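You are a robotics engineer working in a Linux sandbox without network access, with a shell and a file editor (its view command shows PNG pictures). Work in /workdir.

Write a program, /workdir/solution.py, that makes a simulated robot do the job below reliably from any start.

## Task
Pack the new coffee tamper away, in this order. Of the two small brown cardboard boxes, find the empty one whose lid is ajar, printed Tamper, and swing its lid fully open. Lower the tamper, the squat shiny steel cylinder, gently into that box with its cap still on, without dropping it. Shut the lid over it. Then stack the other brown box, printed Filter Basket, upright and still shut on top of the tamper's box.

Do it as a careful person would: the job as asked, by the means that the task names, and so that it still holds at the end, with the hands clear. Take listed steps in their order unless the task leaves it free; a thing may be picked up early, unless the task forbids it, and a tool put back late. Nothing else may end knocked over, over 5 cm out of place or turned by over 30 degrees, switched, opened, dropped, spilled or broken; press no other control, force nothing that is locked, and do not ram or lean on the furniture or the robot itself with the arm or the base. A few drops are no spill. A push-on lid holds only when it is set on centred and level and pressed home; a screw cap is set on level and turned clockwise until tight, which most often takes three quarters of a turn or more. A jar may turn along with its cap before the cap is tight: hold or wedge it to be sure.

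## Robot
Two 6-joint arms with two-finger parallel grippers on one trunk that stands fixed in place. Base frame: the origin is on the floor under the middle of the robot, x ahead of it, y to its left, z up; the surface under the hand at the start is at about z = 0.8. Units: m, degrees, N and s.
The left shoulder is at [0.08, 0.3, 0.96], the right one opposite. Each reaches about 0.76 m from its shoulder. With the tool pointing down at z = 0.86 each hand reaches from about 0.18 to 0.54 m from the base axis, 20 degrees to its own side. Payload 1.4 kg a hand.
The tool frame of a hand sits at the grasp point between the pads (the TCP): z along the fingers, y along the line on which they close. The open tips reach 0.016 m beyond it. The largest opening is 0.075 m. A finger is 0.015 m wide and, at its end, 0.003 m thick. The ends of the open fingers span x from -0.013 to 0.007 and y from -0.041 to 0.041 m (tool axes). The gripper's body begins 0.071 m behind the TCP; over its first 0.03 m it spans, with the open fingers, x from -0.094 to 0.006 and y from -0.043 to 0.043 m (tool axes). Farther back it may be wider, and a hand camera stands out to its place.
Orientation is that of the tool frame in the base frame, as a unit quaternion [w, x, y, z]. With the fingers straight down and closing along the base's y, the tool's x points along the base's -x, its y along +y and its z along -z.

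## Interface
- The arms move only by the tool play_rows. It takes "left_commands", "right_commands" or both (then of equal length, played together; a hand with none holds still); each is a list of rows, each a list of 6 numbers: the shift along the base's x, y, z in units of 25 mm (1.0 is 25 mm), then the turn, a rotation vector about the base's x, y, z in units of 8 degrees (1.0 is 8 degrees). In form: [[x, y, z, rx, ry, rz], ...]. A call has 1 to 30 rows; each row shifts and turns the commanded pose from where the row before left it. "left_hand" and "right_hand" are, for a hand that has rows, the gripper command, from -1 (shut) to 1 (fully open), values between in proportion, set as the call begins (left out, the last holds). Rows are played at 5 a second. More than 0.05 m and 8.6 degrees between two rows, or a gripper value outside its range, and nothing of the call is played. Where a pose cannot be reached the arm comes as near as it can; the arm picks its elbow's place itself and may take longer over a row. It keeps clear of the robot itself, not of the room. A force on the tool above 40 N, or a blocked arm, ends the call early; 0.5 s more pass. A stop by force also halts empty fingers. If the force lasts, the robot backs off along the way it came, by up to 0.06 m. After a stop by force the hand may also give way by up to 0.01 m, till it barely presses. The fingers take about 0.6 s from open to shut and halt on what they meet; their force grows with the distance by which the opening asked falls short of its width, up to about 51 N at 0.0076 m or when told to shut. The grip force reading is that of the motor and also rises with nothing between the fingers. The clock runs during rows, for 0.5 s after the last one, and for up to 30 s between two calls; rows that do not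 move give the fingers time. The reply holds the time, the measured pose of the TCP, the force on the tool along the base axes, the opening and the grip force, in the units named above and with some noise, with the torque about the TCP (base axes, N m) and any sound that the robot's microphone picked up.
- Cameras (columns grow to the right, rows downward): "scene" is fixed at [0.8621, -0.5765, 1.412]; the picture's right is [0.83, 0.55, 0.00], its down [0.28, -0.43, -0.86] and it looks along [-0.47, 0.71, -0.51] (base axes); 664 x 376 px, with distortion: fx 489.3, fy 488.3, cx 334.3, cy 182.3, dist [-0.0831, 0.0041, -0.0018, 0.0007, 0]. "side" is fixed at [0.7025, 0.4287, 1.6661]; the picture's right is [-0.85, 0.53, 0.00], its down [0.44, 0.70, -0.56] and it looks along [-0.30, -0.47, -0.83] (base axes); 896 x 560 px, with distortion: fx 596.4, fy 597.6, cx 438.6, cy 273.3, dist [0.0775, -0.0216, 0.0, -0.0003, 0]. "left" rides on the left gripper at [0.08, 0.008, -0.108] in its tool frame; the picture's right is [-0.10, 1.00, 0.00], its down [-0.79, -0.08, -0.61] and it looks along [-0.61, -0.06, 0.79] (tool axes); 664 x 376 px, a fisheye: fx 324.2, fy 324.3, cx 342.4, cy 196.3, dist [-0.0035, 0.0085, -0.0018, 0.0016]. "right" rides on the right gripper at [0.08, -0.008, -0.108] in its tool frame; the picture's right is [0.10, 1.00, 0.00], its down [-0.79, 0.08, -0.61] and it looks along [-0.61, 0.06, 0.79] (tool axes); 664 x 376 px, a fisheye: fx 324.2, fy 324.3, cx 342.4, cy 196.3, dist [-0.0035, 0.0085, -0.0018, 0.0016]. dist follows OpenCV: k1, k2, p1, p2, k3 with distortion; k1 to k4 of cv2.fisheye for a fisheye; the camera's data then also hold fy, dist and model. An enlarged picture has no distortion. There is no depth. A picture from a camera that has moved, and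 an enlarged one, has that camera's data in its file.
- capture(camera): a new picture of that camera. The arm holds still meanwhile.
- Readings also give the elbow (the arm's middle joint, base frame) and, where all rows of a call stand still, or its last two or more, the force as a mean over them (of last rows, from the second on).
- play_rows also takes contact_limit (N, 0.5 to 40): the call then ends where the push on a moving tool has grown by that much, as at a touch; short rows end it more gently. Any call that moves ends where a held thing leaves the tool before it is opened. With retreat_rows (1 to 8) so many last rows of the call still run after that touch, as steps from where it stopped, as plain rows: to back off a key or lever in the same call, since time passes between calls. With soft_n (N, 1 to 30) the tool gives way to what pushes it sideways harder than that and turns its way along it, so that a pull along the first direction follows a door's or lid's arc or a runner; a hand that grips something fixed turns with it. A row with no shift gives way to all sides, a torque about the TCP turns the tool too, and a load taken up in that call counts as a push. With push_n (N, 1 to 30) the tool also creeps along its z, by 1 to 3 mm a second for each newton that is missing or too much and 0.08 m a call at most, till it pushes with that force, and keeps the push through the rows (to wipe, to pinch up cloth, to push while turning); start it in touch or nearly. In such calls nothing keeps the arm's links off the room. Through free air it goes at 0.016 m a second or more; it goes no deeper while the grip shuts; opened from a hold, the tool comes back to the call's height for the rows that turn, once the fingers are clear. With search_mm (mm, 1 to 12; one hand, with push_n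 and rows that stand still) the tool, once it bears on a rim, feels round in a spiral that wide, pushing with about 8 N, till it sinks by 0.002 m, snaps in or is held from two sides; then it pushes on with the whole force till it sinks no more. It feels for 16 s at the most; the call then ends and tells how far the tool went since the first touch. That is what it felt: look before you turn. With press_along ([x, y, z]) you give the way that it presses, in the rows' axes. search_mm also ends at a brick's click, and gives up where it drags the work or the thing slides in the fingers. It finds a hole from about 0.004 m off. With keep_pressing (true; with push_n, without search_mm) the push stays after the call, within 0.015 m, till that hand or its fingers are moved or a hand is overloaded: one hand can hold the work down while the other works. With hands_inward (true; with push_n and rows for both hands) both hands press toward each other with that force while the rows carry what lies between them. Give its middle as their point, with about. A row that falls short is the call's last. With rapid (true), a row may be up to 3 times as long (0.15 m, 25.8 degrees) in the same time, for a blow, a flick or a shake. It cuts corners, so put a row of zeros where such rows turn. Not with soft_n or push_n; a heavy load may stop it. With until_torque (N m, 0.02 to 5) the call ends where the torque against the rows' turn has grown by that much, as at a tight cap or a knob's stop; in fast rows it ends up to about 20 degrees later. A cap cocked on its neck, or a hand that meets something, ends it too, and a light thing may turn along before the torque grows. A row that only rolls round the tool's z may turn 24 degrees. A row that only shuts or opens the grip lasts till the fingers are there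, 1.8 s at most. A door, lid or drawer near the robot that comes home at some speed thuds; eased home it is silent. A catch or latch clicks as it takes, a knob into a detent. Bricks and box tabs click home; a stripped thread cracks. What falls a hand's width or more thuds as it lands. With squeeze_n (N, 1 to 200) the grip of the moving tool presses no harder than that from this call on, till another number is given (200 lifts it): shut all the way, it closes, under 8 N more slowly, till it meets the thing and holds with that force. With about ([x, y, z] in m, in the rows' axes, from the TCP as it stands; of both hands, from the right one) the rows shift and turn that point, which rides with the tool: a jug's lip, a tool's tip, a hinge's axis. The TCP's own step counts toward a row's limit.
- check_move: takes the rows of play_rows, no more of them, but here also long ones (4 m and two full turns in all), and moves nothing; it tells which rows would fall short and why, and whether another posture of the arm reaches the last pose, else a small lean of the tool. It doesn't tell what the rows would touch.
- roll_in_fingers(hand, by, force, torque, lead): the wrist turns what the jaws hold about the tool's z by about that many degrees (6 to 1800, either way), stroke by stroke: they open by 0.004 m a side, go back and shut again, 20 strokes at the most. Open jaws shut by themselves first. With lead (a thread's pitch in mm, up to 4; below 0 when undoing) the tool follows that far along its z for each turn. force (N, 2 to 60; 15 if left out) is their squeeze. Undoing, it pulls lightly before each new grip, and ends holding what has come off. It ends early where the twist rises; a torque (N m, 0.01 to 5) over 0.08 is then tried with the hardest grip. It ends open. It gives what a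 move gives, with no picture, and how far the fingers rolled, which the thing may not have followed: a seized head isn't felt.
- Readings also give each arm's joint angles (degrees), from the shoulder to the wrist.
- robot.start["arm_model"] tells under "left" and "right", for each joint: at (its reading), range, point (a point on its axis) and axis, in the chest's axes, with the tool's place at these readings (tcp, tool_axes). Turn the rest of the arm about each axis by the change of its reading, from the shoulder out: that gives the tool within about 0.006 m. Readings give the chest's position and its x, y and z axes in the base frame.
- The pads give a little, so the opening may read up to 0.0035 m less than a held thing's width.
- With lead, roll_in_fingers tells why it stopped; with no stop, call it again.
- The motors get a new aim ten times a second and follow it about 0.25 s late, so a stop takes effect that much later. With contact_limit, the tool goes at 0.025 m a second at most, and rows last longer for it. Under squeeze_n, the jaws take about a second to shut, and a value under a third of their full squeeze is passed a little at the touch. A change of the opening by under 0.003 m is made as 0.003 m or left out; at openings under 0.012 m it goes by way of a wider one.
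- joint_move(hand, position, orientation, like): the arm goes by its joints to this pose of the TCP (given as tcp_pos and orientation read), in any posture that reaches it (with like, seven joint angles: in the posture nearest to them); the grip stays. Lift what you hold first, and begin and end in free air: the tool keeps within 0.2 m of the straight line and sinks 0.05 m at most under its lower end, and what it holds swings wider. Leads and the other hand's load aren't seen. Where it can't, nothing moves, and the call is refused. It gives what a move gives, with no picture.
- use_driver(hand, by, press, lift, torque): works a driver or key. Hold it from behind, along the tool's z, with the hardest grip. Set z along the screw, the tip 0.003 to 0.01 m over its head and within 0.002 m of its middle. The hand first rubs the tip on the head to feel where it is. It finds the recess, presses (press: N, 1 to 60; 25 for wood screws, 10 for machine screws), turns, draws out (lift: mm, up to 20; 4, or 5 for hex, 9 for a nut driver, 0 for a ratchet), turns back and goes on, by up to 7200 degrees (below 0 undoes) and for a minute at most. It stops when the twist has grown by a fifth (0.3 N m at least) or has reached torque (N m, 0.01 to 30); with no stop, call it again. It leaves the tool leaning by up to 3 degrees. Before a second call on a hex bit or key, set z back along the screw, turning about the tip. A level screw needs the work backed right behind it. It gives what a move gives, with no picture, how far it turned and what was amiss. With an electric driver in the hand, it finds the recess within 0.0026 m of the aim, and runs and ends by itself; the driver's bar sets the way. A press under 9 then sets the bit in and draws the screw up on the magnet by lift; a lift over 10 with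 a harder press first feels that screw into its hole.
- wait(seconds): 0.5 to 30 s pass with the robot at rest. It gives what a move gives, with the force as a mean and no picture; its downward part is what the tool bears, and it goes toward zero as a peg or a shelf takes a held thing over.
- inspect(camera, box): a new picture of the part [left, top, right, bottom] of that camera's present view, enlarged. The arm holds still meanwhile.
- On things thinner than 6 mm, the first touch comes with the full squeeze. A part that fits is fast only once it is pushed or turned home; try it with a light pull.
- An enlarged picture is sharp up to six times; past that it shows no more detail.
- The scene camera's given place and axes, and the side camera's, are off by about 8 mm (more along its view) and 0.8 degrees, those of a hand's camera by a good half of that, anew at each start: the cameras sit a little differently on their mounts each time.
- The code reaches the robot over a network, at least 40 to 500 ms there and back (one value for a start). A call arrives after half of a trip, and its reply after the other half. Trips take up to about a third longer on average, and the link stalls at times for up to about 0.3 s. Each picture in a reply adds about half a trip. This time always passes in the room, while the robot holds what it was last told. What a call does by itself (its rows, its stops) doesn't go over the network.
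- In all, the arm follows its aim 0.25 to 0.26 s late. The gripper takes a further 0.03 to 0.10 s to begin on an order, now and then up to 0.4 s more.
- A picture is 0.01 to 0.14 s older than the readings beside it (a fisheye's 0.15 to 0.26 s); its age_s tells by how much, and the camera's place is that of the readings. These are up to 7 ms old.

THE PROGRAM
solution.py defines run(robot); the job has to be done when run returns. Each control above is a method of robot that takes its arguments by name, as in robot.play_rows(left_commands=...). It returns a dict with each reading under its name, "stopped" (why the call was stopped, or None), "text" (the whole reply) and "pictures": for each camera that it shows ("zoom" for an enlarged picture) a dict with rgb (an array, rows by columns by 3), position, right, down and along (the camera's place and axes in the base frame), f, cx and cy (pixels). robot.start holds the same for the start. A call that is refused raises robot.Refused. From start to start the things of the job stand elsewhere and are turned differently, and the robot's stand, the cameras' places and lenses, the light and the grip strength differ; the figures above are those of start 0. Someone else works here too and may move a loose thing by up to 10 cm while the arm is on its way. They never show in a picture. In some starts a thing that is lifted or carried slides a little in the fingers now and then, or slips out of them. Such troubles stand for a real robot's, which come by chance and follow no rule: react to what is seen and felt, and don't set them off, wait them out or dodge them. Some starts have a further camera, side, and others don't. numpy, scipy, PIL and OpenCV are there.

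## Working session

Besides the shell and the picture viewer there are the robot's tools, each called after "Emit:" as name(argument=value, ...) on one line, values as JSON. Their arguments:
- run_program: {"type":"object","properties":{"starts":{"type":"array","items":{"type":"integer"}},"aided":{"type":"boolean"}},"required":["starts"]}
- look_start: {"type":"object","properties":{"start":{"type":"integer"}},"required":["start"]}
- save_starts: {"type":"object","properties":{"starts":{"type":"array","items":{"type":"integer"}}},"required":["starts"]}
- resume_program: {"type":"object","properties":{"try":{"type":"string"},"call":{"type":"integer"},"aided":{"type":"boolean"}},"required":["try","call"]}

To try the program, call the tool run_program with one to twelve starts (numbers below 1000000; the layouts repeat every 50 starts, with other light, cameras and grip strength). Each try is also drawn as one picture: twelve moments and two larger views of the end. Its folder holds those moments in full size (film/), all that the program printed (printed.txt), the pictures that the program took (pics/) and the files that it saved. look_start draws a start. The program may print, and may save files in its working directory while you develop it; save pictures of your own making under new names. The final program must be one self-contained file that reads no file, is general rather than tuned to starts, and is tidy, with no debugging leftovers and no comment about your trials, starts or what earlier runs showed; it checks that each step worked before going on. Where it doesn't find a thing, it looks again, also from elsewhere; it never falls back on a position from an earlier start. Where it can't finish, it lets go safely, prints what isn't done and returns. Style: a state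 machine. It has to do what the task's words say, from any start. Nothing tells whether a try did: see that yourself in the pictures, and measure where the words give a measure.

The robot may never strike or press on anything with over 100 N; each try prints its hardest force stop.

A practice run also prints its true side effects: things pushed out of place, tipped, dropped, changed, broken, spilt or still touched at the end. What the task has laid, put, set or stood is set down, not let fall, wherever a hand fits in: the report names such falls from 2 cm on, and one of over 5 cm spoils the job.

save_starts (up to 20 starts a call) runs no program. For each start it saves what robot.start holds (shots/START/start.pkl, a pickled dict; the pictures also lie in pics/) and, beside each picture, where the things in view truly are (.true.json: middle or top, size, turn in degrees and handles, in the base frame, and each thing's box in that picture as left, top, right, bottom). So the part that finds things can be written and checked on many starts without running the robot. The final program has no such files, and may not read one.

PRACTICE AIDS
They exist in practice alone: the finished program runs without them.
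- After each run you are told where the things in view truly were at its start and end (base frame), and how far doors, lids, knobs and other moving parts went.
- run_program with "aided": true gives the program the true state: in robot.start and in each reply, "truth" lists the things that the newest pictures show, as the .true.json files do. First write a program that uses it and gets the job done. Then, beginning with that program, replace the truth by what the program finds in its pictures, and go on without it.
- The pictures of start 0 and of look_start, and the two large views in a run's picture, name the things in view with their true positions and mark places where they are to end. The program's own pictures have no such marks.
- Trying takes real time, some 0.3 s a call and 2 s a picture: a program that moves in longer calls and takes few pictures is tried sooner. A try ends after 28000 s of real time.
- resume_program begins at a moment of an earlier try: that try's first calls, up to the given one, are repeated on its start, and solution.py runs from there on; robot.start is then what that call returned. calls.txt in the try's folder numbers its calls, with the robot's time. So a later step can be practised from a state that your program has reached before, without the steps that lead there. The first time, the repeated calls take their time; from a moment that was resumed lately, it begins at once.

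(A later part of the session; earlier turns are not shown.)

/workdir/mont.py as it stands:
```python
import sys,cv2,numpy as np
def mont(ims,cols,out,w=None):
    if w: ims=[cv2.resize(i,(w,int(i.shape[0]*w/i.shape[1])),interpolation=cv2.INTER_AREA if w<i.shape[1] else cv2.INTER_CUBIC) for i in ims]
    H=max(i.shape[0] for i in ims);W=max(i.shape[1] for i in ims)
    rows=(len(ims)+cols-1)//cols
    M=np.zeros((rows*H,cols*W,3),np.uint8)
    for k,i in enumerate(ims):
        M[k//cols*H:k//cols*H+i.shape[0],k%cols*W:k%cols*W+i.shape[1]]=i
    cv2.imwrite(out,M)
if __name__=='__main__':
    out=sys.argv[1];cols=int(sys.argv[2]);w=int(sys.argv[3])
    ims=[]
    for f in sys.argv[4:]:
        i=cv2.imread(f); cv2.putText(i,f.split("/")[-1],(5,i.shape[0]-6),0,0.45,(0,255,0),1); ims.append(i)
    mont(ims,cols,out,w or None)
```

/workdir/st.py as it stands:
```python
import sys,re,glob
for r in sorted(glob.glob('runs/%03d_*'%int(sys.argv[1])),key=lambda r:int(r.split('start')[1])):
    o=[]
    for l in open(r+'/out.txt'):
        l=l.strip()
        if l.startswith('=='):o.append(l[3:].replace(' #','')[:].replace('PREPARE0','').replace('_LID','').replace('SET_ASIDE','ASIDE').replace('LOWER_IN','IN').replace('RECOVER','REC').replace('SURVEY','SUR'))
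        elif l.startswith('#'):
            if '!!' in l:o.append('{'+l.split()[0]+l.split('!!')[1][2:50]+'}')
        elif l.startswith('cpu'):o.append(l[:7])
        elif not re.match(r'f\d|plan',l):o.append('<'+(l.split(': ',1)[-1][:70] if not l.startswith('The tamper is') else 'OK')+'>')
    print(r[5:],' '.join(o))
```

Emit:
run_program(starts=[119,224,225,226,227,229,230,231,232,233], aided=true)

```text
start 119: the program ran to its end; ended at 625 s after 280 calls; force stops 0; side effects: tamper box tipped; tamper box was pushed out of place; picture: runs/028_start119/film.png
truly, at the start (base frame, m): tamper box lid middle [0.595, -0.146, 0.894], turned to 44.3 degrees (shut 0.0, open 150.0); coffee tamper middle [0.701, 0.008, 0.845], turned -70.0 degrees; tamper box middle [0.6, -0.146, 0.834], turned -85.0 degrees; basket box middle [0.728, 0.259, 0.832], turned 82.0 degrees; tamping mat middle [0.61, -0.38, 0.803], turned -86.0 degrees; espresso cup middle [0.575, 0.46, 0.828], turned 180.0 degrees; espresso cup middle [0.59, 0.55, 0.828], turned 110.0 degrees; basket box lid middle [0.724, 0.26, 0.864], turned to -0.0 degrees (shut 0.0, open 150.0); milk pitcher middle [0.701, 0.435, 0.847], turned 60.0 degrees; kitchen scale middle [0.63, -0.61, 0.809], turned -90.0 degrees; kitchen scale tare button middle [0.544, -0.665, 0.819], slid to -0.0 (shut 0.0, open 0.002); bubble wrap middle [0.694, 0.031, 0.803], its own corners [[0.645, 0.128, 0.809], [0.647, -0.067, 0.809], [0.753, -0.07, 0.803], [0.745, 0.129, 0.803]], 100% lying open; teaspoon middle [0.765, -0.41, 0.807], turned -10.0 degrees; tamper cap middle [0.701, 0.008, 0.818], turned -70.0 degrees; sugar bowl middle [0.79, -0.495, 0.82], turned -90.0 degrees
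truly, at the end (base frame, m): 
truly, parts that move: tamper box lid turns from 0 (shut) to 150 (open) degrees: 44.3 at the start, 37.9 to 52.1 on the way, 52.1 at the end; basket box lid turns from 0 (shut) to 150 (open) degrees: -0 at the start, -0 to -0 on the way, -0 at the end; kitchen scale tare button slides from 0 (shut) to 2 (open) mm: -0 at the start, -0 to -0 on the way, -0 at the end

start 224: the program ran to its end; ended at 275 s after 159 calls; force stops 0; side effects: none; picture: runs/028_start224/film.png
truly, at the start (base frame, m): tamper box lid middle [0.391, -0.162, 0.894], turned to 44.3 degrees (shut 0.0, open 150.0); coffee tamper middle [0.701, -0.092, 0.845], turned -70.0 degrees; tamper box middle [0.387, -0.166, 0.834], turned 136.0 degrees; basket box middle [0.646, 0.138, 0.832], turned 163.0 degrees; espresso cup middle [0.575, 0.36, 0.828], turned 180.0 degrees; espresso cup middle [0.59, 0.45, 0.828], turned 110.0 degrees; tamping mat middle [0.61, -0.48, 0.803], turned -86.0 degrees; basket box lid middle [0.645, 0.134, 0.864], turned to -0.0 degrees (shut 0.0, open 150.0); milk pitcher middle [0.701, 0.335, 0.847], turned 60.0 degrees; tamper cap middle [0.701, -0.092, 0.818], turned -70.0 degrees; bubble wrap middle [0.694, -0.069, 0.803], its own corners [[0.645, 0.028, 0.809], [0.647, -0.167, 0.809], [0.753, -0.17, 0.803], [0.745, 0.029, 0.803]], 100% lying open; brew lever middle [0.647, 0.57, 1.048], turned to -0.0 degrees (shut 0.0, open 62.0)
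truly, at the end (base frame, m): tamper box lid middle [0.389, -0.168, 0.868], turned to -0.0 degrees (shut 0.0, open 150.0); tamper box middle [0.392, -0.164, 0.834], turned 137.0 degrees; basket box middle [0.394, -0.167, 0.901], turned 135.0 degrees; basket box lid middle [0.391, -0.17, 0.933], turned to -0.0 degrees (shut 0.0, open 150.0); espresso cup middle [0.575, 0.36, 0.828], turned 180.0 degrees; espresso cup middle [0.59, 0.45, 0.828], turned 110.0 degrees; tamping mat middle [0.61, -0.48, 0.803], turned -86.0 degrees
truly, parts that move: tamper box lid turns from 0 (shut) to 150 (open) degrees: 44.3 at the start, -0 to 150 on the way, -0 at the end; basket box lid turns from 0 (shut) to 150 (open) degrees: -0 at the start, -0 to -0 on the way, -0 at the end; brew lever turns from 0 (shut) to 62 (open) degrees: -0 at the start, -0 to -0 on the way, -0 at the end; steam wand turns from 0 (shut) to 55 (open) degrees: -0 at the start, -0 to -0 on the way, -0 at the end

start 225: the program ran to its end; ended at 324 s after 162 calls; force stops 0; side effects: none; picture: runs/028_start225/film.png
truly, at the start (base frame, m): tamper box lid middle [0.375, -0.153, 0.894], turned to 44.3 degrees (shut 0.0, open 150.0); coffee tamper middle [0.701, 0.058, 0.845], turned -70.0 degrees; tamper box middle [0.374, -0.158, 0.834], turned 170.0 degrees; basket box middle [0.558, 0.294, 0.832], turned 144.0 degrees; basket box lid middle [0.555, 0.29, 0.864], turned to -0.0 degrees (shut 0.0, open 150.0); tamping mat middle [0.61, -0.33, 0.803], turned -86.0 degrees; espresso cup middle [0.575, 0.51, 0.828], turned 180.0 degrees; kitchen scale tare button middle [0.544, -0.615, 0.819], slid to -0.0 (shut 0.0, open 0.002); kitchen scale middle [0.63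, -0.56, 0.809], turned -90.0 degrees; espresso cup middle [0.59, 0.6, 0.828], turned 110.0 degrees; milk pitcher middle [0.701, 0.485, 0.847], turned 60.0 degrees; bubble wrap middle [0.694, 0.081, 0.803], its own corners [[0.645, 0.178, 0.809], [0.647, -0.017, 0.809], [0.753, -0.02, 0.803], [0.745, 0.179, 0.803]], 100% lying open; tamper cap middle [0.701, 0.058, 0.818], turned -70.0 degrees; teaspoon middle [0.765, -0.36, 0.807], turned -10.0 degrees; sugar bowl middle [0.79, -0.445, 0.82], turned -90.0 degrees
truly, at the end (base frame, m): tamper box lid middle [0.376, -0.16, 0.868], turned to -0.0 degrees (shut 0.0, open 150.0); tamper box middle [0.377, -0.156, 0.834], turned 170.0 degrees; basket box middle [0.374, -0.156, 0.901], turned 79.0 degrees; basket box lid middle [0.37, -0.155, 0.934], turned to 0.1 degrees (shut 0.0, open 150.0); tamping mat middle [0.61, -0.33, 0.803], turned -86.0 degrees; espresso cup middle [0.575, 0.51, 0.828], turned 180.0 degrees; kitchen scale tare button middle [0.544, -0.615, 0.819], slid to -0.0 (shut 0.0, open 0.002)
truly, parts that move: tamper box lid turns from 0 (shut) to 150 (open) degrees: 44.3 at the start, -0 to 150 on the way, -0 at the end; basket box lid turns from 0 (shut) to 150 (open) degrees: -0 at the start, -0 to 0.1 on the way, 0.1 at the end; kitchen scale tare button slides from 0 (shut) to 2 (open) mm: -0 at the start, -0 to -0 on the way, -0 at the end

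start 226: the program ran to its end; ended at 365 s after 193 calls; force stops 0; side effects: none; picture: runs/028_start226/film.png
truly, at the start (base frame, m): tamper box lid middle [0.554, -0.162, 0.894], turned to 44.3 degrees (shut 0.0, open 150.0); coffee tamper middle [0.651, 0.058, 0.845], turned -70.0 degrees; tamper box middle [0.555, -0.157, 0.834], turned -13.0 degrees; basket box middle [0.528, 0.29, 0.832], turned -75.0 degrees; basket box lid middle [0.532, 0.291, 0.864], turned to -0.0 degrees (shut 0.0, open 150.0); tamping mat middle [0.56, -0.33, 0.803], turned -86.0 degrees; espresso cup middle [0.525, 0.51, 0.828], turned 180.0 degrees; kitchen scale middle [0.58, -0.56, 0.809], turned -90.0 degrees; milk pitcher middle [0.651, 0.485, 0.847], turned 60.0 degrees; espresso cup middle [0.54, 0.6, 0.828], turned 110.0 degrees; kitchen scale tare button middle [0.494, -0.615, 0.819], slid to -0.0 (shut 0.0, open 0.002); bubble wrap middle [0.644, 0.081, 0.803], its own corners [[0.595, 0.178, 0.809], [0.597, -0.017, 0.809], [0.703, -0.02, 0.803], [0.695, 0.179, 0.803]], 100% lying open; teaspoon middle [0.715, -0.36, 0.807], turned -10.0 degrees; tamper cap middle [0.651, 0.058, 0.818], turned -70.0 degrees; sugar bowl middle [0.74, -0.445, 0.82], turned -90.0 degrees; latte cup middle [0.756, 0.071, 0.839], turned -90.0 degrees
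truly, at the end (base frame, m): tamper box lid middle [0.558, -0.154, 0.868], turned to -0.0 degrees (shut 0.0, open 150.0); tamper box middle [0.557, -0.158, 0.834], turned -14.0 degrees; basket box middle [0.555, -0.157, 0.901], turned 166.0 degrees; basket box lid middle [0.554, -0.161, 0.934], turned to -0.0 degrees (shut 0.0, open 150.0); tamping mat middle [0.56, -0.33, 0.803], turned -86.0 degrees; espresso cup middle [0.525, 0.51, 0.828], turned 180.0 degrees; kitchen scale tare button middle [0.494, -0.615, 0.819], slid to -0.0 (shut 0.0, open 0.002); espresso cup middle [0.54, 0.6, 0.828], turned 110.0 degrees; kitchen scale middle [0.58, -0.56, 0.809], turned -90.0 degrees
truly, parts that move: tamper box lid turns from 0 (shut) to 150 (open) degrees: 44.3 at the start, -0 to 150 on the way, -0 at the end; basket box lid turns from 0 (shut) to 150 (open) degrees: -0 at the start, -0 to 0.1 on the way, -0 at the end; kitchen scale tare button slides from 0 (shut) to 2 (open) mm: -0 at the start, -0 to -0 on the way, -0 at the end

start 227: the program ran to its end; ended at 282 s after 156 calls; force stops 0; side effects: none; picture: runs/028_start227/film.png
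truly, at the start (base frame, m): tamper box lid middle [0.446, -0.068, 0.894], turned to 44.3 degrees (shut 0.0, open 150.0); coffee tamper middle [0.651, -0.042, 0.845], turned -70.0 degrees; tamper box middle [0.45, -0.071, 0.834], turned -127.0 degrees; basket box middle [0.713, 0.216, 0.832], turned 137.0 degrees; espresso cup middle [0.525, 0.41, 0.828], turned 180.0 degrees; tamping mat middle [0.56, -0.43, 0.803], turned -86.0 degrees; espresso cup middle [0.54, 0.5, 0.828], turned 110.0 degrees; milk pitcher middle [0.651, 0.385, 0.847], turned 60.0 degrees; basket box lid middle [0.71, 0.213, 0.864], turned to -0.0 degrees (shut 0.0, open 150.0); tamper cap middle [0.651, -0.042, 0.818], turned -70.0 degrees; bubble wrap middle [0.644, -0.019, 0.803], its own corners [[0.595, 0.078, 0.809], [0.597, -0.117, 0.809], [0.703, -0.12, 0.803], [0.695, 0.079, 0.803]], 100% lying open; teaspoon middle [0.715, -0.46, 0.807], turned -10.0 degrees; kitchen scale middle [0.58, -0.66, 0.809], turned -90.0 degrees; brew lever middle [0.597, 0.62, 1.048], turned to -0.0 degrees (shut 0.0, open 62.0); sugar bowl middle [0.74, -0.545, 0.82], turned -90.0 degrees; kitchen scale tare button middle [0.494, -0.715, 0.819], slid to -0.0 (shut 0.0, open 0.002)
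truly, at the end (base frame, m): tamper box lid middle [0.453, -0.07, 0.868], turned to -0.0 degrees (shut 0.0, open 150.0); tamper box middle [0.449, -0.068, 0.834], turned -124.0 degrees; basket box middle [0.449, -0.072, 0.901], turned 142.0 degrees; basket box lid middle [0.446, -0.076, 0.934], turned to -0.0 degrees (shut 0.0, open 150.0); espresso cup middle [0.525, 0.41, 0.828], turned 180.0 degrees; espresso cup middle [0.54, 0.5, 0.828], turned 110.0 degrees; tamping mat middle [0.56, -0.43, 0.803], turned -86.0 degrees; milk pitcher middle [0.651, 0.385, 0.847], turned 60.0 degrees; brew lever middle [0.597, 0.62, 1.048], turned to -0.0 degrees (shut 0.0, open 62.0)
truly, parts that move: tamper box lid turns from 0 (shut) to 150 (open) degrees: 44.3 at the start, -0 to 150 on the way, -0 at the end; basket box lid turns from 0 (shut) to 150 (open) degrees: -0 at the start, -0 to 0.1 on the way, -0 at the end; brew lever turns from 0 (shut) to 62 (open) degrees: -0 at the start, -0 to -0 on the way, -0 at the end; kitchen scale tare button slides from 0 (shut) to 2 (open) mm: -0 at the start, -0 to -0 on the way, -0 at the end; steam wand turns from 0 (shut) to 55 (open) degrees: -0 at the start, -0 to -0 on the way, -0 at the end; steam knob turns from 0 (shut) to 120 (open) degrees: 0 at the start, 0 to 0 on the way, 0 at the end

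start 229: the program ran to its end; ended at 348 s after 158 calls; force stops 0; side effects: none; picture: runs/028_start229/film.png
truly, at the start (base frame, m): tamper box lid middle [0.433, -0.182, 0.894], turned to 44.3 degrees (shut 0.0, open 150.0); coffee tamper middle [0.701, 0.008, 0.845], turned -70.0 degrees; tamper box middle [0.428, -0.184, 0.834], turned 117.0 degrees; basket box middle [0.658, 0.22, 0.832], turned 135.0 degrees; tamping mat middle [0.61, -0.38, 0.803], turned -86.0 degrees; espresso cup middle [0.575, 0.46, 0.828], turned 180.0 degrees; basket box lid middle [0.655, 0.217, 0.864], turned to -0.0 degrees (shut 0.0, open 150.0); espresso cup middle [0.59, 0.55, 0.828], turned 110.0 degrees; milk pitcher middle [0.701, 0.435, 0.847], turned 60.0 degrees; kitchen scale middle [0.63, -0.61, 0.809], turned -90.0 degrees; kitchen scale tare button middle [0.544, -0.665, 0.819], slid to -0.0 (shut 0.0, open 0.002); bubble wrap middle [0.694, 0.031, 0.803], its own corners [[0.645, 0.128, 0.809], [0.647, -0.067, 0.809], [0.753, -0.07, 0.803], [0.745, 0.129, 0.803]], 100% lying open; teaspoon middle [0.765, -0.41, 0.807], turned -10.0 degrees; tamper cap middle [0.701, 0.008, 0.818], turned -70.0 degrees; sugar bowl middle [0.79, -0.495, 0.82], turned -90.0 degrees
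truly, at the end (base frame, m): tamper box lid middle [0.427, -0.185, 0.868], turned to -0.0 degrees (shut 0.0, open 150.0); tamper box middle [0.431, -0.183, 0.834], turned 117.0 degrees; basket box middle [0.432, -0.19, 0.901], turned 116.0 degrees; basket box lid middle [0.428, -0.192, 0.934], turned to -0.0 degrees (shut 0.0, open 150.0); espresso cup middle [0.575, 0.46, 0.828], turned 180.0 degrees; tamping mat middle [0.61, -0.38, 0.803], turned -86.0 degrees; espresso cup middle [0.59, 0.55, 0.828], turned 110.0 degrees
truly, parts that move: tamper box lid turns from 0 (shut) to 150 (open) degrees: 44.3 at the start, -0 to 150 on the way, -0 at the end; basket box lid turns from 0 (shut) to 150 (open) degrees: -0 at the start, -0 to -0 on the way, -0 at the end; kitchen scale tare button slides from 0 (shut) to 2 (open) mm: -0 at the start, -0 to -0 on the way, -0 at the end; steam wand turns from 0 (shut) to 55 (open) degrees: -0 at the start, -0 to -0 on the way, -0 at the end; brew lever turns from 0 (shut) to 62 (open) degrees: -0 at the start, -0 to -0 on the way, -0 at the end

start 230: the program ran to its end; ended at 158 s after 85 calls; force stops 0; side effects: none; picture: runs/028_start230/film.png
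truly, at the start (base frame, m): tamper box lid middle [0.435, 0.006, 0.894], turned to 44.3 degrees (shut 0.0, open 150.0); coffee tamper middle [0.701, 0.058, 0.845], turned -70.0 degrees; tamper box middle [0.44, 0.003, 0.834], turned -120.0 degrees; basket box middle [0.666, 0.346, 0.832], turned 63.0 degrees; tamping mat middle [0.61, -0.33, 0.803], turned -86.0 degrees; basket box lid middle [0.662, 0.348, 0.864], turned to -0.0 degrees (shut 0.0, open 150.0); espresso cup middle [0.575, 0.51, 0.828], turned 180.0 degrees; kitchen scale tare button middle [0.544, -0.615, 0.819], slid to -0.0 (shut 0.0, open 0.002); espresso cup middle [0.59, 0.6, 0.828], turned 110.0 degrees; kitchen scale middle [0.63, -0.56, 0.809], turned -90.0 degrees; milk pitcher middle [0.701, 0.485, 0.847], turned 60.0 degrees; bubble wrap middle [0.694, 0.081, 0.803], its own corners [[0.645, 0.178, 0.809], [0.647, -0.017, 0.809], [0.753, -0.02, 0.803], [0.745, 0.179, 0.803]], 100% lying open; tamper cap middle [0.701, 0.058, 0.818], turned -70.0 degrees; teaspoon middle [0.765, -0.36, 0.807], turned -10.0 degrees; sugar bowl middle [0.79, -0.445, 0.82], turned -90.0 degrees
truly, at the end (base frame, m): tamper box lid middle [0.384, 0.037, 0.888], turned to 150.0 degrees (shut 0.0, open 150.0); coffee tamper middle [0.701, 0.058, 0.845], turned -70.0 degrees; tamper box middle [0.439, 0.004, 0.834], turned -121.0 degrees; basket box middle [0.666, 0.346, 0.832], turned 63.0 degrees; tamping mat middle [0.61, -0.33, 0.803], turned -86.0 degrees; espresso cup middle [0.575, 0.51, 0.828], turned 180.0 degrees; basket box lid middle [0.662, 0.348, 0.864], turned to -0.0 degrees (shut 0.0, open 150.0); kitchen scale tare button middle [0.544, -0.615, 0.819], slid to -0.0 (shut 0.0, open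 0.002)
truly, parts that move: tamper box lid turns from 0 (shut) to 150 (open) degrees: 44.3 at the start, 44.3 to 150 on the way, 150 at the end; basket box lid turns from 0 (shut) to 150 (open) degrees: -0 at the start, -0 to -0 on the way, -0 at the end; kitchen scale tare button slides from 0 (shut) to 2 (open) mm: -0 at the start, -0 to -0 on the way, -0 at the end

start 231: the program ran to its end; ended at 317 s after 167 calls; force stops 0; side effects: none; picture: runs/028_start231/film.png
truly, at the start (base frame, m): tamper box lid middle [0.37, -0.174, 0.894], turned to 44.3 degrees (shut 0.0, open 150.0); coffee tamper middle [0.701, -0.092, 0.845], turned -70.0 degrees; tamper box middle [0.373, -0.179, 0.834], turned -147.0 degrees; basket box middle [0.52, 0.172, 0.832], turned -68.0 degrees; basket box lid middle [0.524, 0.174, 0.864], turned to -0.0 degrees (shut 0.0, open 150.0); espresso cup middle [0.575, 0.36, 0.828], turned 180.0 degrees; espresso cup middle [0.59, 0.45, 0.828], turned 110.0 degrees; tamping mat middle [0.61, -0.48, 0.803], turned -86.0 degrees; milk pitcher middle [0.701, 0.335, 0.847], turned 60.0 degrees; tamper cap middle [0.701, -0.092, 0.818], turned -70.0 degrees; bubble wrap middle [0.694, -0.069, 0.803], its own corners [[0.645, 0.028, 0.809], [0.647, -0.167, 0.809], [0.753, -0.17, 0.803], [0.745, 0.029, 0.803]], 100% lying open; brew lever middle [0.647, 0.57, 1.048], turned to -0.0 degrees (shut 0.0, open 62.0)
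truly, at the end (base frame, m): tamper box lid middle [0.373, -0.18, 0.868], turned to -0.0 degrees (shut 0.0, open 150.0); coffee tamper middle [0.371, -0.178, 0.842], turned -88.0 degrees; tamper box middle [0.371, -0.177, 0.834], turned -149.0 degrees; basket box middle [0.367, -0.179, 0.901], turned -54.0 degrees; basket box lid middle [0.37, -0.177, 0.934], turned to -0.0 degrees (shut 0.0, open 150.0); tamper cap middle [0.371, -0.178, 0.815], turned -88.0 degrees; espresso cup middle [0.575, 0.36, 0.828], turned 180.0 degrees; espresso cup middle [0.59, 0.45, 0.828], turned 110.0 degrees; tamping mat middle [0.61, -0.48, 0.803], turned -86.0 degrees
truly, parts that move: tamper box lid turns from 0 (shut) to 150 (open) degrees: 44.3 at the start, -0 to 150 on the way, -0 at the end; basket box lid turns from 0 (shut) to 150 (open) degrees: -0 at the start, -0 to 0.2 on the way, -0 at the end; brew lever turns from 0 (shut) to 62 (open) degrees: -0 at the start, -0 to -0 on the way, -0 at the end

start 232: the program ran to its end; ended at 364 s after 159 calls; force stops 0; side effects: none; picture: runs/028_start232/film.png
truly, at the start (base frame, m): tamper box lid middle [0.386, -0.166, 0.894], turned to 44.3 degrees (shut 0.0, open 150.0); coffee tamper middle [0.651, -0.042, 0.845], turned -70.0 degrees; tamper box middle [0.388, -0.161, 0.834], turned -23.0 degrees; basket box middle [0.572, 0.231, 0.832], turned -130.0 degrees; espresso cup middle [0.525, 0.41, 0.828], turned 180.0 degrees; basket box lid middle [0.575, 0.228, 0.864], turned to -0.0 degrees (shut 0.0, open 150.0); tamping mat middle [0.56, -0.43, 0.803], turned -86.0 degrees; espresso cup middle [0.54, 0.5, 0.828], turned 110.0 degrees; milk pitcher middle [0.651, 0.385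, 0.847], turned 60.0 degrees; tamper cap middle [0.651, -0.042, 0.818], turned -70.0 degrees; bubble wrap middle [0.644, -0.019, 0.803], its own corners [[0.595, 0.078, 0.809], [0.597, -0.117, 0.809], [0.703, -0.12, 0.803], [0.695, 0.079, 0.803]], 100% lying open; teaspoon middle [0.715, -0.46, 0.807], turned -10.0 degrees; brew lever middle [0.597, 0.62, 1.048], turned to -0.0 degrees (shut 0.0, open 62.0); kitchen scale middle [0.58, -0.66, 0.809], turned -90.0 degrees; sugar bowl middle [0.74, -0.545, 0.82], turned -90.0 degrees; kitchen scale tare button middle [0.494, -0.715, 0.819], slid to -0.0 (shut 0.0, open 0.002)
truly, at the end (base frame, m): tamper box lid middle [0.389, -0.161, 0.868], turned to -0.0 degrees (shut 0.0, open 150.0); tamper box middle [0.388, -0.165, 0.834], turned -24.0 degrees; basket box middle [0.389, -0.165, 0.901], turned -118.0 degrees; basket box lid middle [0.393, -0.167, 0.934], turned to -0.0 degrees (shut 0.0, open 150.0); espresso cup middle [0.525, 0.41, 0.828], turned 180.0 degrees; espresso cup middle [0.54, 0.5, 0.828], turned 110.0 degrees; tamping mat middle [0.56, -0.43, 0.803], turned -86.0 degrees; milk pitcher middle [0.651, 0.385, 0.847], turned 60.0 degrees
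truly, parts that move: tamper box lid turns from 0 (shut) to 150 (open) degrees: 44.3 at the start, -0 to 150 on the way, -0 at the end; basket box lid turns from 0 (shut) to 150 (open) degrees: -0 at the start, -0 to 0.1 on the way, -0 at the end; brew lever turns from 0 (shut) to 62 (open) degrees: -0 at the start, -0 to -0 on the way, -0 at the end; kitchen scale tare button slides from 0 (shut) to 2 (open) mm: -0 at the start, -0 to -0 on the way, -0 at the end; steam wand turns from 0 (shut) to 55 (open) degrees: -0 at the start, -0 to -0 on the way, -0 at the end

start 233: the program ran to its end; ended at 311 s after 183 calls; force stops 0; side effects: none; picture: runs/028_start233/film.png
truly, at the start (base frame, m): tamper box lid middle [0.479, -0.041, 0.894], turned to 44.3 degrees (shut 0.0, open 150.0); coffee tamper middle [0.701, 0.008, 0.845], turned -70.0 degrees; tamper box middle [0.484, -0.042, 0.834], turned -104.0 degrees; basket box middle [0.577, 0.195, 0.832], turned -84.0 degrees; basket box lid middle [0.581, 0.195, 0.864], turned to -0.0 degrees (shut 0.0, open 150.0); tamping mat middle [0.61, -0.38, 0.803], turned -86.0 degrees; espresso cup middle [0.575, 0.46, 0.828], turned 180.0 degrees; espresso cup middle [0.59, 0.55, 0.828], turned 110.0 degrees; milk pitcher middle [0.701, 0.435, 0.847], turned 60.0 degrees; kitchen scale middle [0.63, -0.61, 0.809], turned -90.0 degrees; kitchen scale tare button middle [0.544, -0.665, 0.819], slid to -0.0 (shut 0.0, open 0.002); bubble wrap middle [0.694, 0.031, 0.803], its own corners [[0.645, 0.128, 0.809], [0.647, -0.067, 0.809], [0.753, -0.07, 0.803], [0.745, 0.129, 0.803]], 100% lying open; teaspoon middle [0.765, -0.41, 0.807], turned -10.0 degrees; tamper cap middle [0.701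, 0.008, 0.818], turned -70.0 degrees; sugar bowl middle [0.79, -0.495, 0.82], turned -90.0 degrees
truly, at the end (base frame, m): tamper box lid middle [0.487, -0.042, 0.868], turned to -0.0 degrees (shut 0.0, open 150.0); tamper box middle [0.483, -0.041, 0.834], turned -102.0 degrees; basket box middle [0.491, -0.041, 0.901], turned -103.0 degrees; basket box lid middle [0.495, -0.042, 0.934], turned to -0.0 degrees (shut 0.0, open 150.0); espresso cup middle [0.575, 0.46, 0.828], turned 180.0 degrees; tamping mat middle [0.61, -0.38, 0.803], turned -86.0 degrees; espresso cup middle [0.59, 0.55, 0.828], turned 110.0 degrees
truly, parts that move: tamper box lid turns from 0 (shut) to 150 (open) degrees: 44.3 at the start, -0 to 150 on the way, -0 at the end; basket box lid turns from 0 (shut) to 150 (open) degrees: -0 at the start, -0 to -0 on the way, -0 at the end; kitchen scale tare button slides from 0 (shut) to 2 (open) mm: -0 at the start, -0 to -0 on the way, -0 at the end
```

```bash
cd /workdir; python st.py 28 | cut -c1-260; grep -v '^    #' runs/028_start230/out.txt | cut -c1-190 | sed -n 12,50p
```

```text
028_start119  SUR6 OPEN12 <the tamper box isn't where it was last seen> REC36 SUR40 PICK66 ASIDE89 PICK109 IN122 <the tamper box isn't where it was last seen> REC126 SUR129 ASIDE142 PICK160 IN169 <the tamper box isn't where it was last seen> REC171 SUR174 ASID
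028_start224  SUR6 OPEN12 PICK30 ASIDE43 PICK58 IN75 SHUT105 {#119'heard: thud']} PICK126 STACK139 CHECK156 <OK> cpu 22 
028_start225  SUR6 OPEN12 PICK29 ASIDE39 PICK57 IN73 SHUT109 {#124'heard: thud']} PICK131 STACK143 CHECK159 <OK> cpu 23 
028_start226  SUR6 OPEN12 PICK28 ASIDE47 PICK65 IN77 SHUT108 {#126'heard: thud']} PICK131 ASIDE144 PICK162 STACK172 CHECK190 <OK> cpu 25 
028_start227  SUR6 OPEN14 PICK35 ASIDE52 PICK69 IN80 SHUT106 PICK128 STACK137 CHECK153 <OK> cpu 26 
028_start229  SUR6 OPEN17 PICK35 ASIDE50 PICK65 IN75 SHUT99 {#118'heard: thud']} PICK124 STACK139 CHECK155 <OK> cpu 24 
028_start230  SUR6 OPEN14 PICK34 <the tamper isn't where it was last seen> REC37 SUR41 PICK46 <the tamper isn't where it was last seen> REC48 SUR52 PICK57 <the tamper isn't where it was last seen> REC59 SUR63 PICK68 <the tamper isn't where it was last seen> RE
028_start231  SUR6 OPEN11 PICK30 ASIDE46 PICK67 IN78 SHUT110 {#125'heard: thud']} PICK131 STACK144 CHECK164 <OK> cpu 29 
028_start232  SUR6 OPEN12 PICK34 ASIDE46 PICK65 IN75 SHUT105 {#121'heard: thud']} PICK127 STACK139 CHECK156 <OK> cpu 20 
028_start233  SUR6 OPEN12 PICK26 ASIDE50 PICK65 IN78 SHUT132 {#148'heard: thud']} PICK153 STACK166 CHECK180 <OK> cpu 24 
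  f9 #12 rec basket box [ 230.6 -267.3  805.6] yaw 1.3 tilt [-1.3  1.4] lid 0.0 m0.18 s0.38 l0.50 v0.99 ERR [-436.8 -611.8    5.6] y28.3 l0.0
  f10 #13 rec tamper [692.4  54.2 792.4] yaw 0.0 tilt [0.1 0.3] lid 0.0 m0.82 s0.82 l0.50 v1.00 ERR [ -8.5  -3.5 -12.6] y0.0 l0.0
== OPEN_LID #14
  plan ('right', 'tilt 22', 'over -7', 0.075)
  f11 #16 fit tamper box [448.8  20.3 809.5] yaw -32.4 tilt [-3.5 -2.5] lid 43.7 m0.73 s0.73 l0.78 v1.00 ERR [-1.2 10.3  5.3] y-2.4 l-0.6
  plan ('right', 'tilt 30', 'over -6', 0.075)
  f12 #18 fit tamper box [450.4  19.6 810.4] yaw -32.2 tilt [-2.7 -2.6] lid 44.1 m0.74 s0.74 l0.76 v1.00 ERR [1.9 8.6 7. ] y-2.2 l-0.2
  f13 #21 fit tamper box [445.9  22.  810.1] yaw -32.6 tilt [-2.9 -3.2] lid 44.6 m0.71 s0.71 l0.79 v0.90 ERR [-1.  11.3  7.7] y-2.6 l0.3
  f14 #24 fit tamper box [445.   22.6 809.9] yaw -32.6 tilt [-2.8 -3.3] lid 44.5 m0.72 s0.72 l0.80 v0.88 ERR [-1.6 11.8  7.8] y-2.6 l0.2
  f15 #26 fit tamper box [441.2  21.2 809.5] yaw -32.6 tilt [-2.7 -3. ] lid 44.0 m0.69 s0.69 l0.68 v0.90 ERR [-3.4 13.   8.7] y-2.6 l-0.3
  f16 #34 fit tamper box [440.   23.5 813.8] yaw -35.1 tilt [-2.3 -4. ] lid 151.2 m0.64 s0.64 l0.72 v0.88 ERR [-5.6  8.  11.2] y-4.1 l1.2
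== PICK #34
  plan ('left', 61, (0.054, -0.003, 0.3), -21, 'cost 2.7', [0.51, 0.16, 0.8], 'turn', 4)
  f17 #37 fit tamper [706.1  43.5 813.4] yaw 0.1 tilt [-2.8  3.1] lid 0.0 m0.41 s0.41 l0.50 v1.00 ERR [ 0.2 -9.2  1.8] y0.0 l0.0
PICK: the tamper isn't where it was last seen
== RECOVER #37
== SURVEY #41
  f18 #43 rec tamper box [431.   -4.1 793. ] yaw -31.6 tilt [ 0.7 -0.2] lid 156.1 m0.65 s0.71 l0.69 v1.00 ERR [-7.3 -8.3 -7. ] y-0.6 l6.1
  f19 #44 rec tamper [692.3  54.3 792.3] yaw 0.0 tilt [0.1 0.3] lid 0.0 m0.84 s0.84 l0.50 v1.00 ERR [ -8.6  -3.3 -12.7] y0.0 l0.0
  f20 #45 rec basket box [658.  341.4 786.9] yaw -26.5 tilt [0.3 0.4] lid 0.0 m0.72 s0.83 l0.50 v1.00 ERR [ -7.6  -4.2 -13.1] y0.5 l0.0
== PICK #46
  plan ('left', 61, (0.054, -0.003, 0.3), -21, 'cost 2.7', [0.39, -0.16, 0.8], 'turn', -33)
  f21 #48 fit tamper [702.9  46.1 815.4] yaw 0.0 tilt [-3.4  0.5] lid 0.0 m0.47 s0.47 l0.50 v1.00 ERR [ -3.8 -11.    4.5] y0.0 l0.0
PICK: the tamper isn't where it was last seen
== RECOVER #48
== SURVEY #52
  f22 #54 rec tamper box [431.5  -4.7 793.8] yaw -31.5 tilt [ 0.7 -0.2] lid 156.2 m0.65 s0.70 l0.70 v1.00 ERR [-6.7 -9.  -6.2] y-0.5 l6.2
  f23 #55 rec tamper [692.3  54.3 792.2] yaw 0.0 tilt [0.1 0.3] lid 0.0 m0.83 s0.83 l0.50 v1.00 ERR [ -8.6  -3.4 -12.8] y0.0 l0.0
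  f24 #56 rec basket box [658.1 341.2 787. ] yaw -26.5 tilt [0.3 0.4] lid 0.0 m0.70 s0.83 l0.50 v1.00 ERR [ -7.6  -4.3 -13. ] y0.5 l0.0
== PICK #57
  plan ('left', 61, (0.054, -0.003, 0.3), -21, 'cost 2.8', [0.39, -0.16, 0.8], 'turn', -33)
  f25 #59 fit tamper [703.1  43.3 814.1] yaw 0.0 tilt [-0.6  4.2] lid 0.0 m0.44 s0.44 l0.50 v1.00 ERR [ 1.  -7.5  5.2] y0.0 l0.0
PICK: the tamper isn't where it was last seen
== RECOVER #59
== SURVEY #63
  f26 #65 rec tamper box [431.8  -5.1 794.1] yaw -31.5 tilt [ 0.7 -0.2] lid 156.0 m0.65 s0.70 l0.69 v1.00 ERR [-6.5 -9.3 -5.9] y-0.5 l6.0
  f27 #66 rec tamper [692.3  54.3 792.2] yaw 0.0 tilt [0.1 0.3] lid 0.0 m0.84 s0.84 l0.50 v1.00 ERR [ -8.6  -3.3 -12.8] y0.0 l0.0
  f28 #67 rec basket box [658.1 341.2 787. ] yaw -26.5 tilt [0.3 0.4] lid 0.0 m0.70 s0.84 l0.50 v1.00 ERR [ -7.6  -4.3 -13. ] y0.5 l0.0
== PICK #68
```

```bash
cd /workdir; sed -n '/== OPEN_LID/,/== RECOVER/p' runs/028_start119/out.txt | head -42 | cut -c1-200
```

```text
== OPEN_LID #12
  plan ('right', 'tilt 30', 'over 16', 0.075)
    #13 t32 r n21 [0.5823, -0.2029, 0.9585] lag [0.2 1.2 5.1] F [2.2, 0.6, 0.9] op 0.0751 0.0 | B[600, -146, 834]/0 L44.3 [701, 8, 845]/180
  f7 #14 fit tamper box [ 596.  -145.7  798.4] yaw 3.2 tilt [ 1.6 -0. ] lid 44.1 m0.82 s0.82 l0.80 v1.00 ERR [ 0.4  0.2 -1.2] y-1.8 l-0.2
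  plan ('right', 'tilt 30', 'over 15', 0.075)
    #15 t35 r n3 [0.5802, -0.1904, 0.9699] lag [-0.6 -0.4 -3.2] F [-10.6, -1.2, -3.5] op 0.0751 0.0 | B[600, -146, 834]/0 L44.3 [701, 8, 845]/180
  f8 #16 fit tamper box [ 594.2 -145.5  797.8] yaw 3.1 tilt [ 2.1 -0.2] lid 44.5 m0.79 s0.79 l0.79 v0.95 ERR [ 0.5 -0.  -1.7] y-1.9 l0.2
    #17 t39 r n10 [0.5915, -0.1666, 0.923] lag [-1.2 -0.2 -2.2] F [-4.2, -1.5, -0.4] op 0.0751 0.1 | B[600, -146, 834]/0 L44.3 [701, 8, 845]/180
    #18 t40 r n3 [0.5901, -0.1667, 0.9127] lag [1.2 0.  8.4] F [1.8, 0.4, 0.6] op 0.0751 0.1 | B[600, -146, 834]/0 L44.3 [701, 8, 845]/180
    #19 t42 r n3 [0.5916, -0.1661, 0.926] lag [-1.  -0.5 -6.5] F [-1.2, -0.6, -1.1] op 0.0751 0.1 | B[600, -146, 834]/0 L44.3 [701, 8, 845]/180
    #20 t44 r n3 [0.5893, -0.1668, 0.9175] lag [1.1 0.4 4.1] F [-11.3, -1.6, -3.2] op 0.0751 0.0 | B[600, -146, 834]/0 L44.3 [701, 8, 845]/180
    #21 t45 r n3 [0.5897, -0.1669, 0.9271] lag [-0.2  0.1 -6.8] F [-2.1, -1.9, -1.7] op 0.0751 0.1 | B[600, -146, 834]/0 L44.3 [701, 8, 845]/180
    #22 t47 r n3 [0.5895, -0.1674, 0.9187] lag [-0.2  0.4  3.2] F [-4.3, -0.7, -0.5] op 0.0751 0.0 | B[600, -146, 834]/0 L44.3 [701, 8, 845]/180
    #23 t48 r n3 [0.5888, -0.1674, 0.917] lag [ 0.8 -0.   3.5] F [7.4, 1.3, 0.7] op 0.0751 0.1 | B[600, -146, 834]/0 L44.3 [701, 8, 845]/180
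  f9 #24 fit tamper box [ 595.8 -145.6  798.9] yaw 3.2 tilt [1.8 0. ] lid 44.8 m0.78 s0.78 l0.74 v1.00 ERR [-0.5  0.4 -0.8] y-1.8 l0.5
    #25 t51 r n2 [0.5898, -0.1667, 0.921] lag [-0.6  0.4  1.1] F [0.5, -0.5, -1.6] op 0.0751 0.1 | B[600, -146, 834]/0 L44.3 [701, 8, 845]/180
  f10 #26 fit tamper box [ 595.7 -144.8  798.9] yaw 3.2 tilt [ 1.5 -0.1] lid 44.5 m0.79 s0.79 l0.73 v1.00 ERR [-1.1  1.  -1. ] y-1.8 l0.2
    #27 t54 r n9 [0.5946, -0.1494, 0.8799] lag [ 1.2 -0.3  1.4] F [1.9, 0.0, 1.4] op 0.0751 0.0 | B[600, -146, 834]/0 L44.3 [701, 8, 845]/180
  f11 #28 fit tamper box [ 595.7 -144.9  799. ] yaw 3.2 tilt [ 2.1 -0.1] lid 45.1 m0.81 s0.81 l0.78 v0.94 ERR [-1.3  1.  -0.9] y-1.8 l0.8
    #29 t59 r n13 [0.5756, -0.1511, 0.9153] lag [-1.7  0.1 -4.9] F [7.6, 0.0, 0.9] op 0.0751 0.0 | B[599, -146, 835]/2 L47.6 [701, 8, 845]/180
    #30 t62 r n9 [0.5496, -0.1522, 0.9301] lag [-0.5 -0.2 -0.8] F [6.5, -0.1, 1.5] op 0.0751 0.0 | B[593, -147, 839]/10 L50.8 [701, 8, 845]/180
    #31 t64 r n7 [0.5223, -0.153, 0.9332] lag [-0.4 -1.  -0.1] F [5.9, 0.1, 1.4] op 0.0751 0.0 | B[585, -147, 844]/22 L49.3 [701, 8, 845]/180
    #32 t66 r n7 [0.495, -0.1552, 0.9235] lag [ 1.4 -0.2 -0.4] F [5.3, 1.4, 0.3] op 0.0751 0.1 | B[554, -150, 846]/59 L37.9 [701, 8, 845]/180
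    #33 t68 r n7 [0.4771, -0.1572, 0.9032] lag [-0.4  0.7 -0.5] F [4.8, 0.7, 0.0] op 0.0751 0.0 | B[533, -151, 833]/90 L52.1 [701, 8, 845]/180
    #34 t70 r n3 [0.4845, -0.1567, 0.9013] lag [0.1 0.6 1.4] F [-1.2, 0.3, -0.7] op 0.0751 0.1 | B[533, -151, 833]/90 L52.1 [701, 8, 845]/180
    #35 t72 r n7 [0.4759, -0.1782, 0.9549] lag [ 0.2 -0.8  1.4] F [0.5, 0.9, -3.1] op 0.0751 0.1 | B[533, -151, 833]/90 L52.1 [701, 8, 845]/180
  f12 #36 fit tamper box [ 590.3 -164.7  802.4] yaw 0.8 tilt [0.9 2.8] lid 180.8 m0.53 s0.53 l0.72 v0.75 ERR [59.5 -6.4  5.9] y-3.2 l128.7
OPEN_LID: the tamper box isn't where it was last seen
== RECOVER #36
```

```bash
cd /workdir; cat t_j.py; python t_j.py 28.119 13 34 | cut -c1-170; ls t_*.py | tr '\n' ' '
```

```text
import sys,glob,pickle,numpy as np
k=sys.argv[1].split('.');r=glob.glob('runs/%03d_*start%s'%(int(k[0]),k[1]))[0]
log,start=pickle.load(open(r+'/log.pkl','rb'))
np.set_printoptions(suppress=True,linewidth=200)
for i in range(int(sys.argv[2])-1,int(sys.argv[3])):
    name,kw,st,_=log[i]
    if name!='play_rows':continue
    h='left' if 'left_commands' in kw else 'right'
    rows=np.array(kw[h+'_commands'])
    print(i+1,'t%.1f'%st['t'],len(rows),(rows[:,:3].sum(0)*25).round(1),(rows[:,3:].sum(0)*8).round(1),np.array(st[h+'_tcp_pos'])*1000,st[h+'_joint angles'])
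13 t31.5 21 [312.6 122.4 -36.4] [-3.9 -8.5 97.7] [ 582.3 -202.9  958.5] [7.3, 50.0, 0.0, 39.2, 74.3, 65.1, -83.1]
15 t34.9 3 [-3.  12.1  8.1] [ 0.7  0.6 -1.1] [ 580.2 -190.4  969.9] [8.6, 50.2, 0.0, 36.4, 75.8, 65.0, -80.6]
17 t38.7 10 [ 12.   22.7 -49.1] [-0.3  1.7 -0.1] [ 591.5 -166.6  923. ] [10.9, 56.0, 0.0, 36.2, 71.1, 65.3, -78.0]
18 t40.3 3 [-0.8 -0.2 -2.9] [-0.1  0.4 -0. ] [ 590.1 -166.7  912.7] [10.9, 56.0, 0.0, 38.4, 69.7, 65.3, -78.0]
19 t42.0 3 [ 1.1  0.2 19.6] [ 0.4 -2.  -0. ] [ 591.6 -166.1  926. ] [11.0, 55.1, 0.0, 37.3, 70.3, 65.4, -77.9]
20 t43.6 3 [ -2.8  -0.6 -19.2] [-0.4  2.3 -0. ] [ 589.3 -166.8  917.5] [11.0, 55.4, 0.0, 38.4, 70.0, 65.4, -77.9]
21 t45.2 3 [ 1.3  0.2 16.4] [ 0.3 -1.8 -0. ] [ 589.7 -166.9  927.1] [11.0, 55.0, 0.0, 37.1, 70.9, 65.5, -77.9]
22 t46.8 3 [ -1.3  -0.3 -18.8] [-0.4  2.  -0. ] [ 589.5 -167.4  918.7] [10.9, 55.8, 0.0, 37.4, 70.7, 65.5, -77.9]
23 t48.5 3 [ 1.2  0.2 15.4] [ 0.3 -1.7 -0. ] [ 588.8 -167.4  917. ] [10.9, 55.3, 0.0, 38.6, 69.9, 65.5, -77.9]
25 t50.7 2 [0.3 1.3 5.2] [ 0.  -0.7  0.3] [ 589.8 -166.7  921. ] [11.0, 55.2, 0.0, 38.0, 70.2, 65.5, -77.9]
27 t54.4 9 [  4.2  16.6 -53.6] [-0.3  1.   0. ] [ 594.6 -149.4  879.9] [12.8, 55.9, 0.0, 46.3, 60.1, 66.0, -76.2]
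29 t58.7 13 [-21.1  -1.6  43.5] [ 0.2 -0.3  0.1] [ 575.6 -151.1  915.3] [13.1, 49.8, 0.0, 49.5, 63.2, 66.0, -76.1]
30 t61.5 9 [-24.5  -1.1  14. ] [ 0.1 -0.2 -0.1] [ 549.6 -152.2  930.1] [13.6, 41.8, 0.0, 60.0, 60.7, 66.0, -75.5]
31 t63.8 7 [-27.8  -1.9   2.4] [-0.   0.1 -0. ] [ 522.3 -153.   933.2] [14.2, 34.4, 0.0, 71.4, 56.4, 66.0, -74.8]
32 t66.2 7 [-25.9  -2.5 -10.6] [-0.3 -0.  -0.1] [ 495.  -155.2  923.5] [15.1, 28.1, 0.0, 83.5, 50.4, 66.9, -73.7]
33 t68.5 7 [-18.3  -1.2 -21.1] [0.4 0.1 0.2] [ 477.1 -157.2  903.2] [15.4, 24.9, 0.0, 92.9, 44.0, 66.7, -73.9]
34 t70.1 3 [ 7.7 -1.2 -7.4] [-0.1  1.3 -0.7] [ 484.5 -156.7  901.3] [15.2, 26.6, 0.0, 90.7, 44.5, 66.7, -73.2]
t_b.py t_cl.py t_clut.py t_con.py t_d.py t_desc.py t_f.py t_false.py t_far.py t_h2.py t_h3.py t_h4.py t_h5.py t_h6.py t_h7.py t_hinge.py t_j.py t_like.py t_obj.py t_off.py t_open.py t_plan.py t_r.py t_rand.py t_rel.py t_rel2.py t_rel3.py t_rel4.py t_rel5.py t_rim.py t_ring.py t_s2.py t_shut.py t_sl.py t_sp.py t_srch.py t_st.py t_st2.py t_st3.py t_stall.py t_tilt.py t_touch.py t_vis.py t_x.py 
```

```bash
cd /workdir; python mont.py v/a.png 3 420 runs/028_start230/fit_017.jpg runs/028_start230/fit_021.jpg runs/028_start230/fit_019.jpg
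```

```text
(no output)
```

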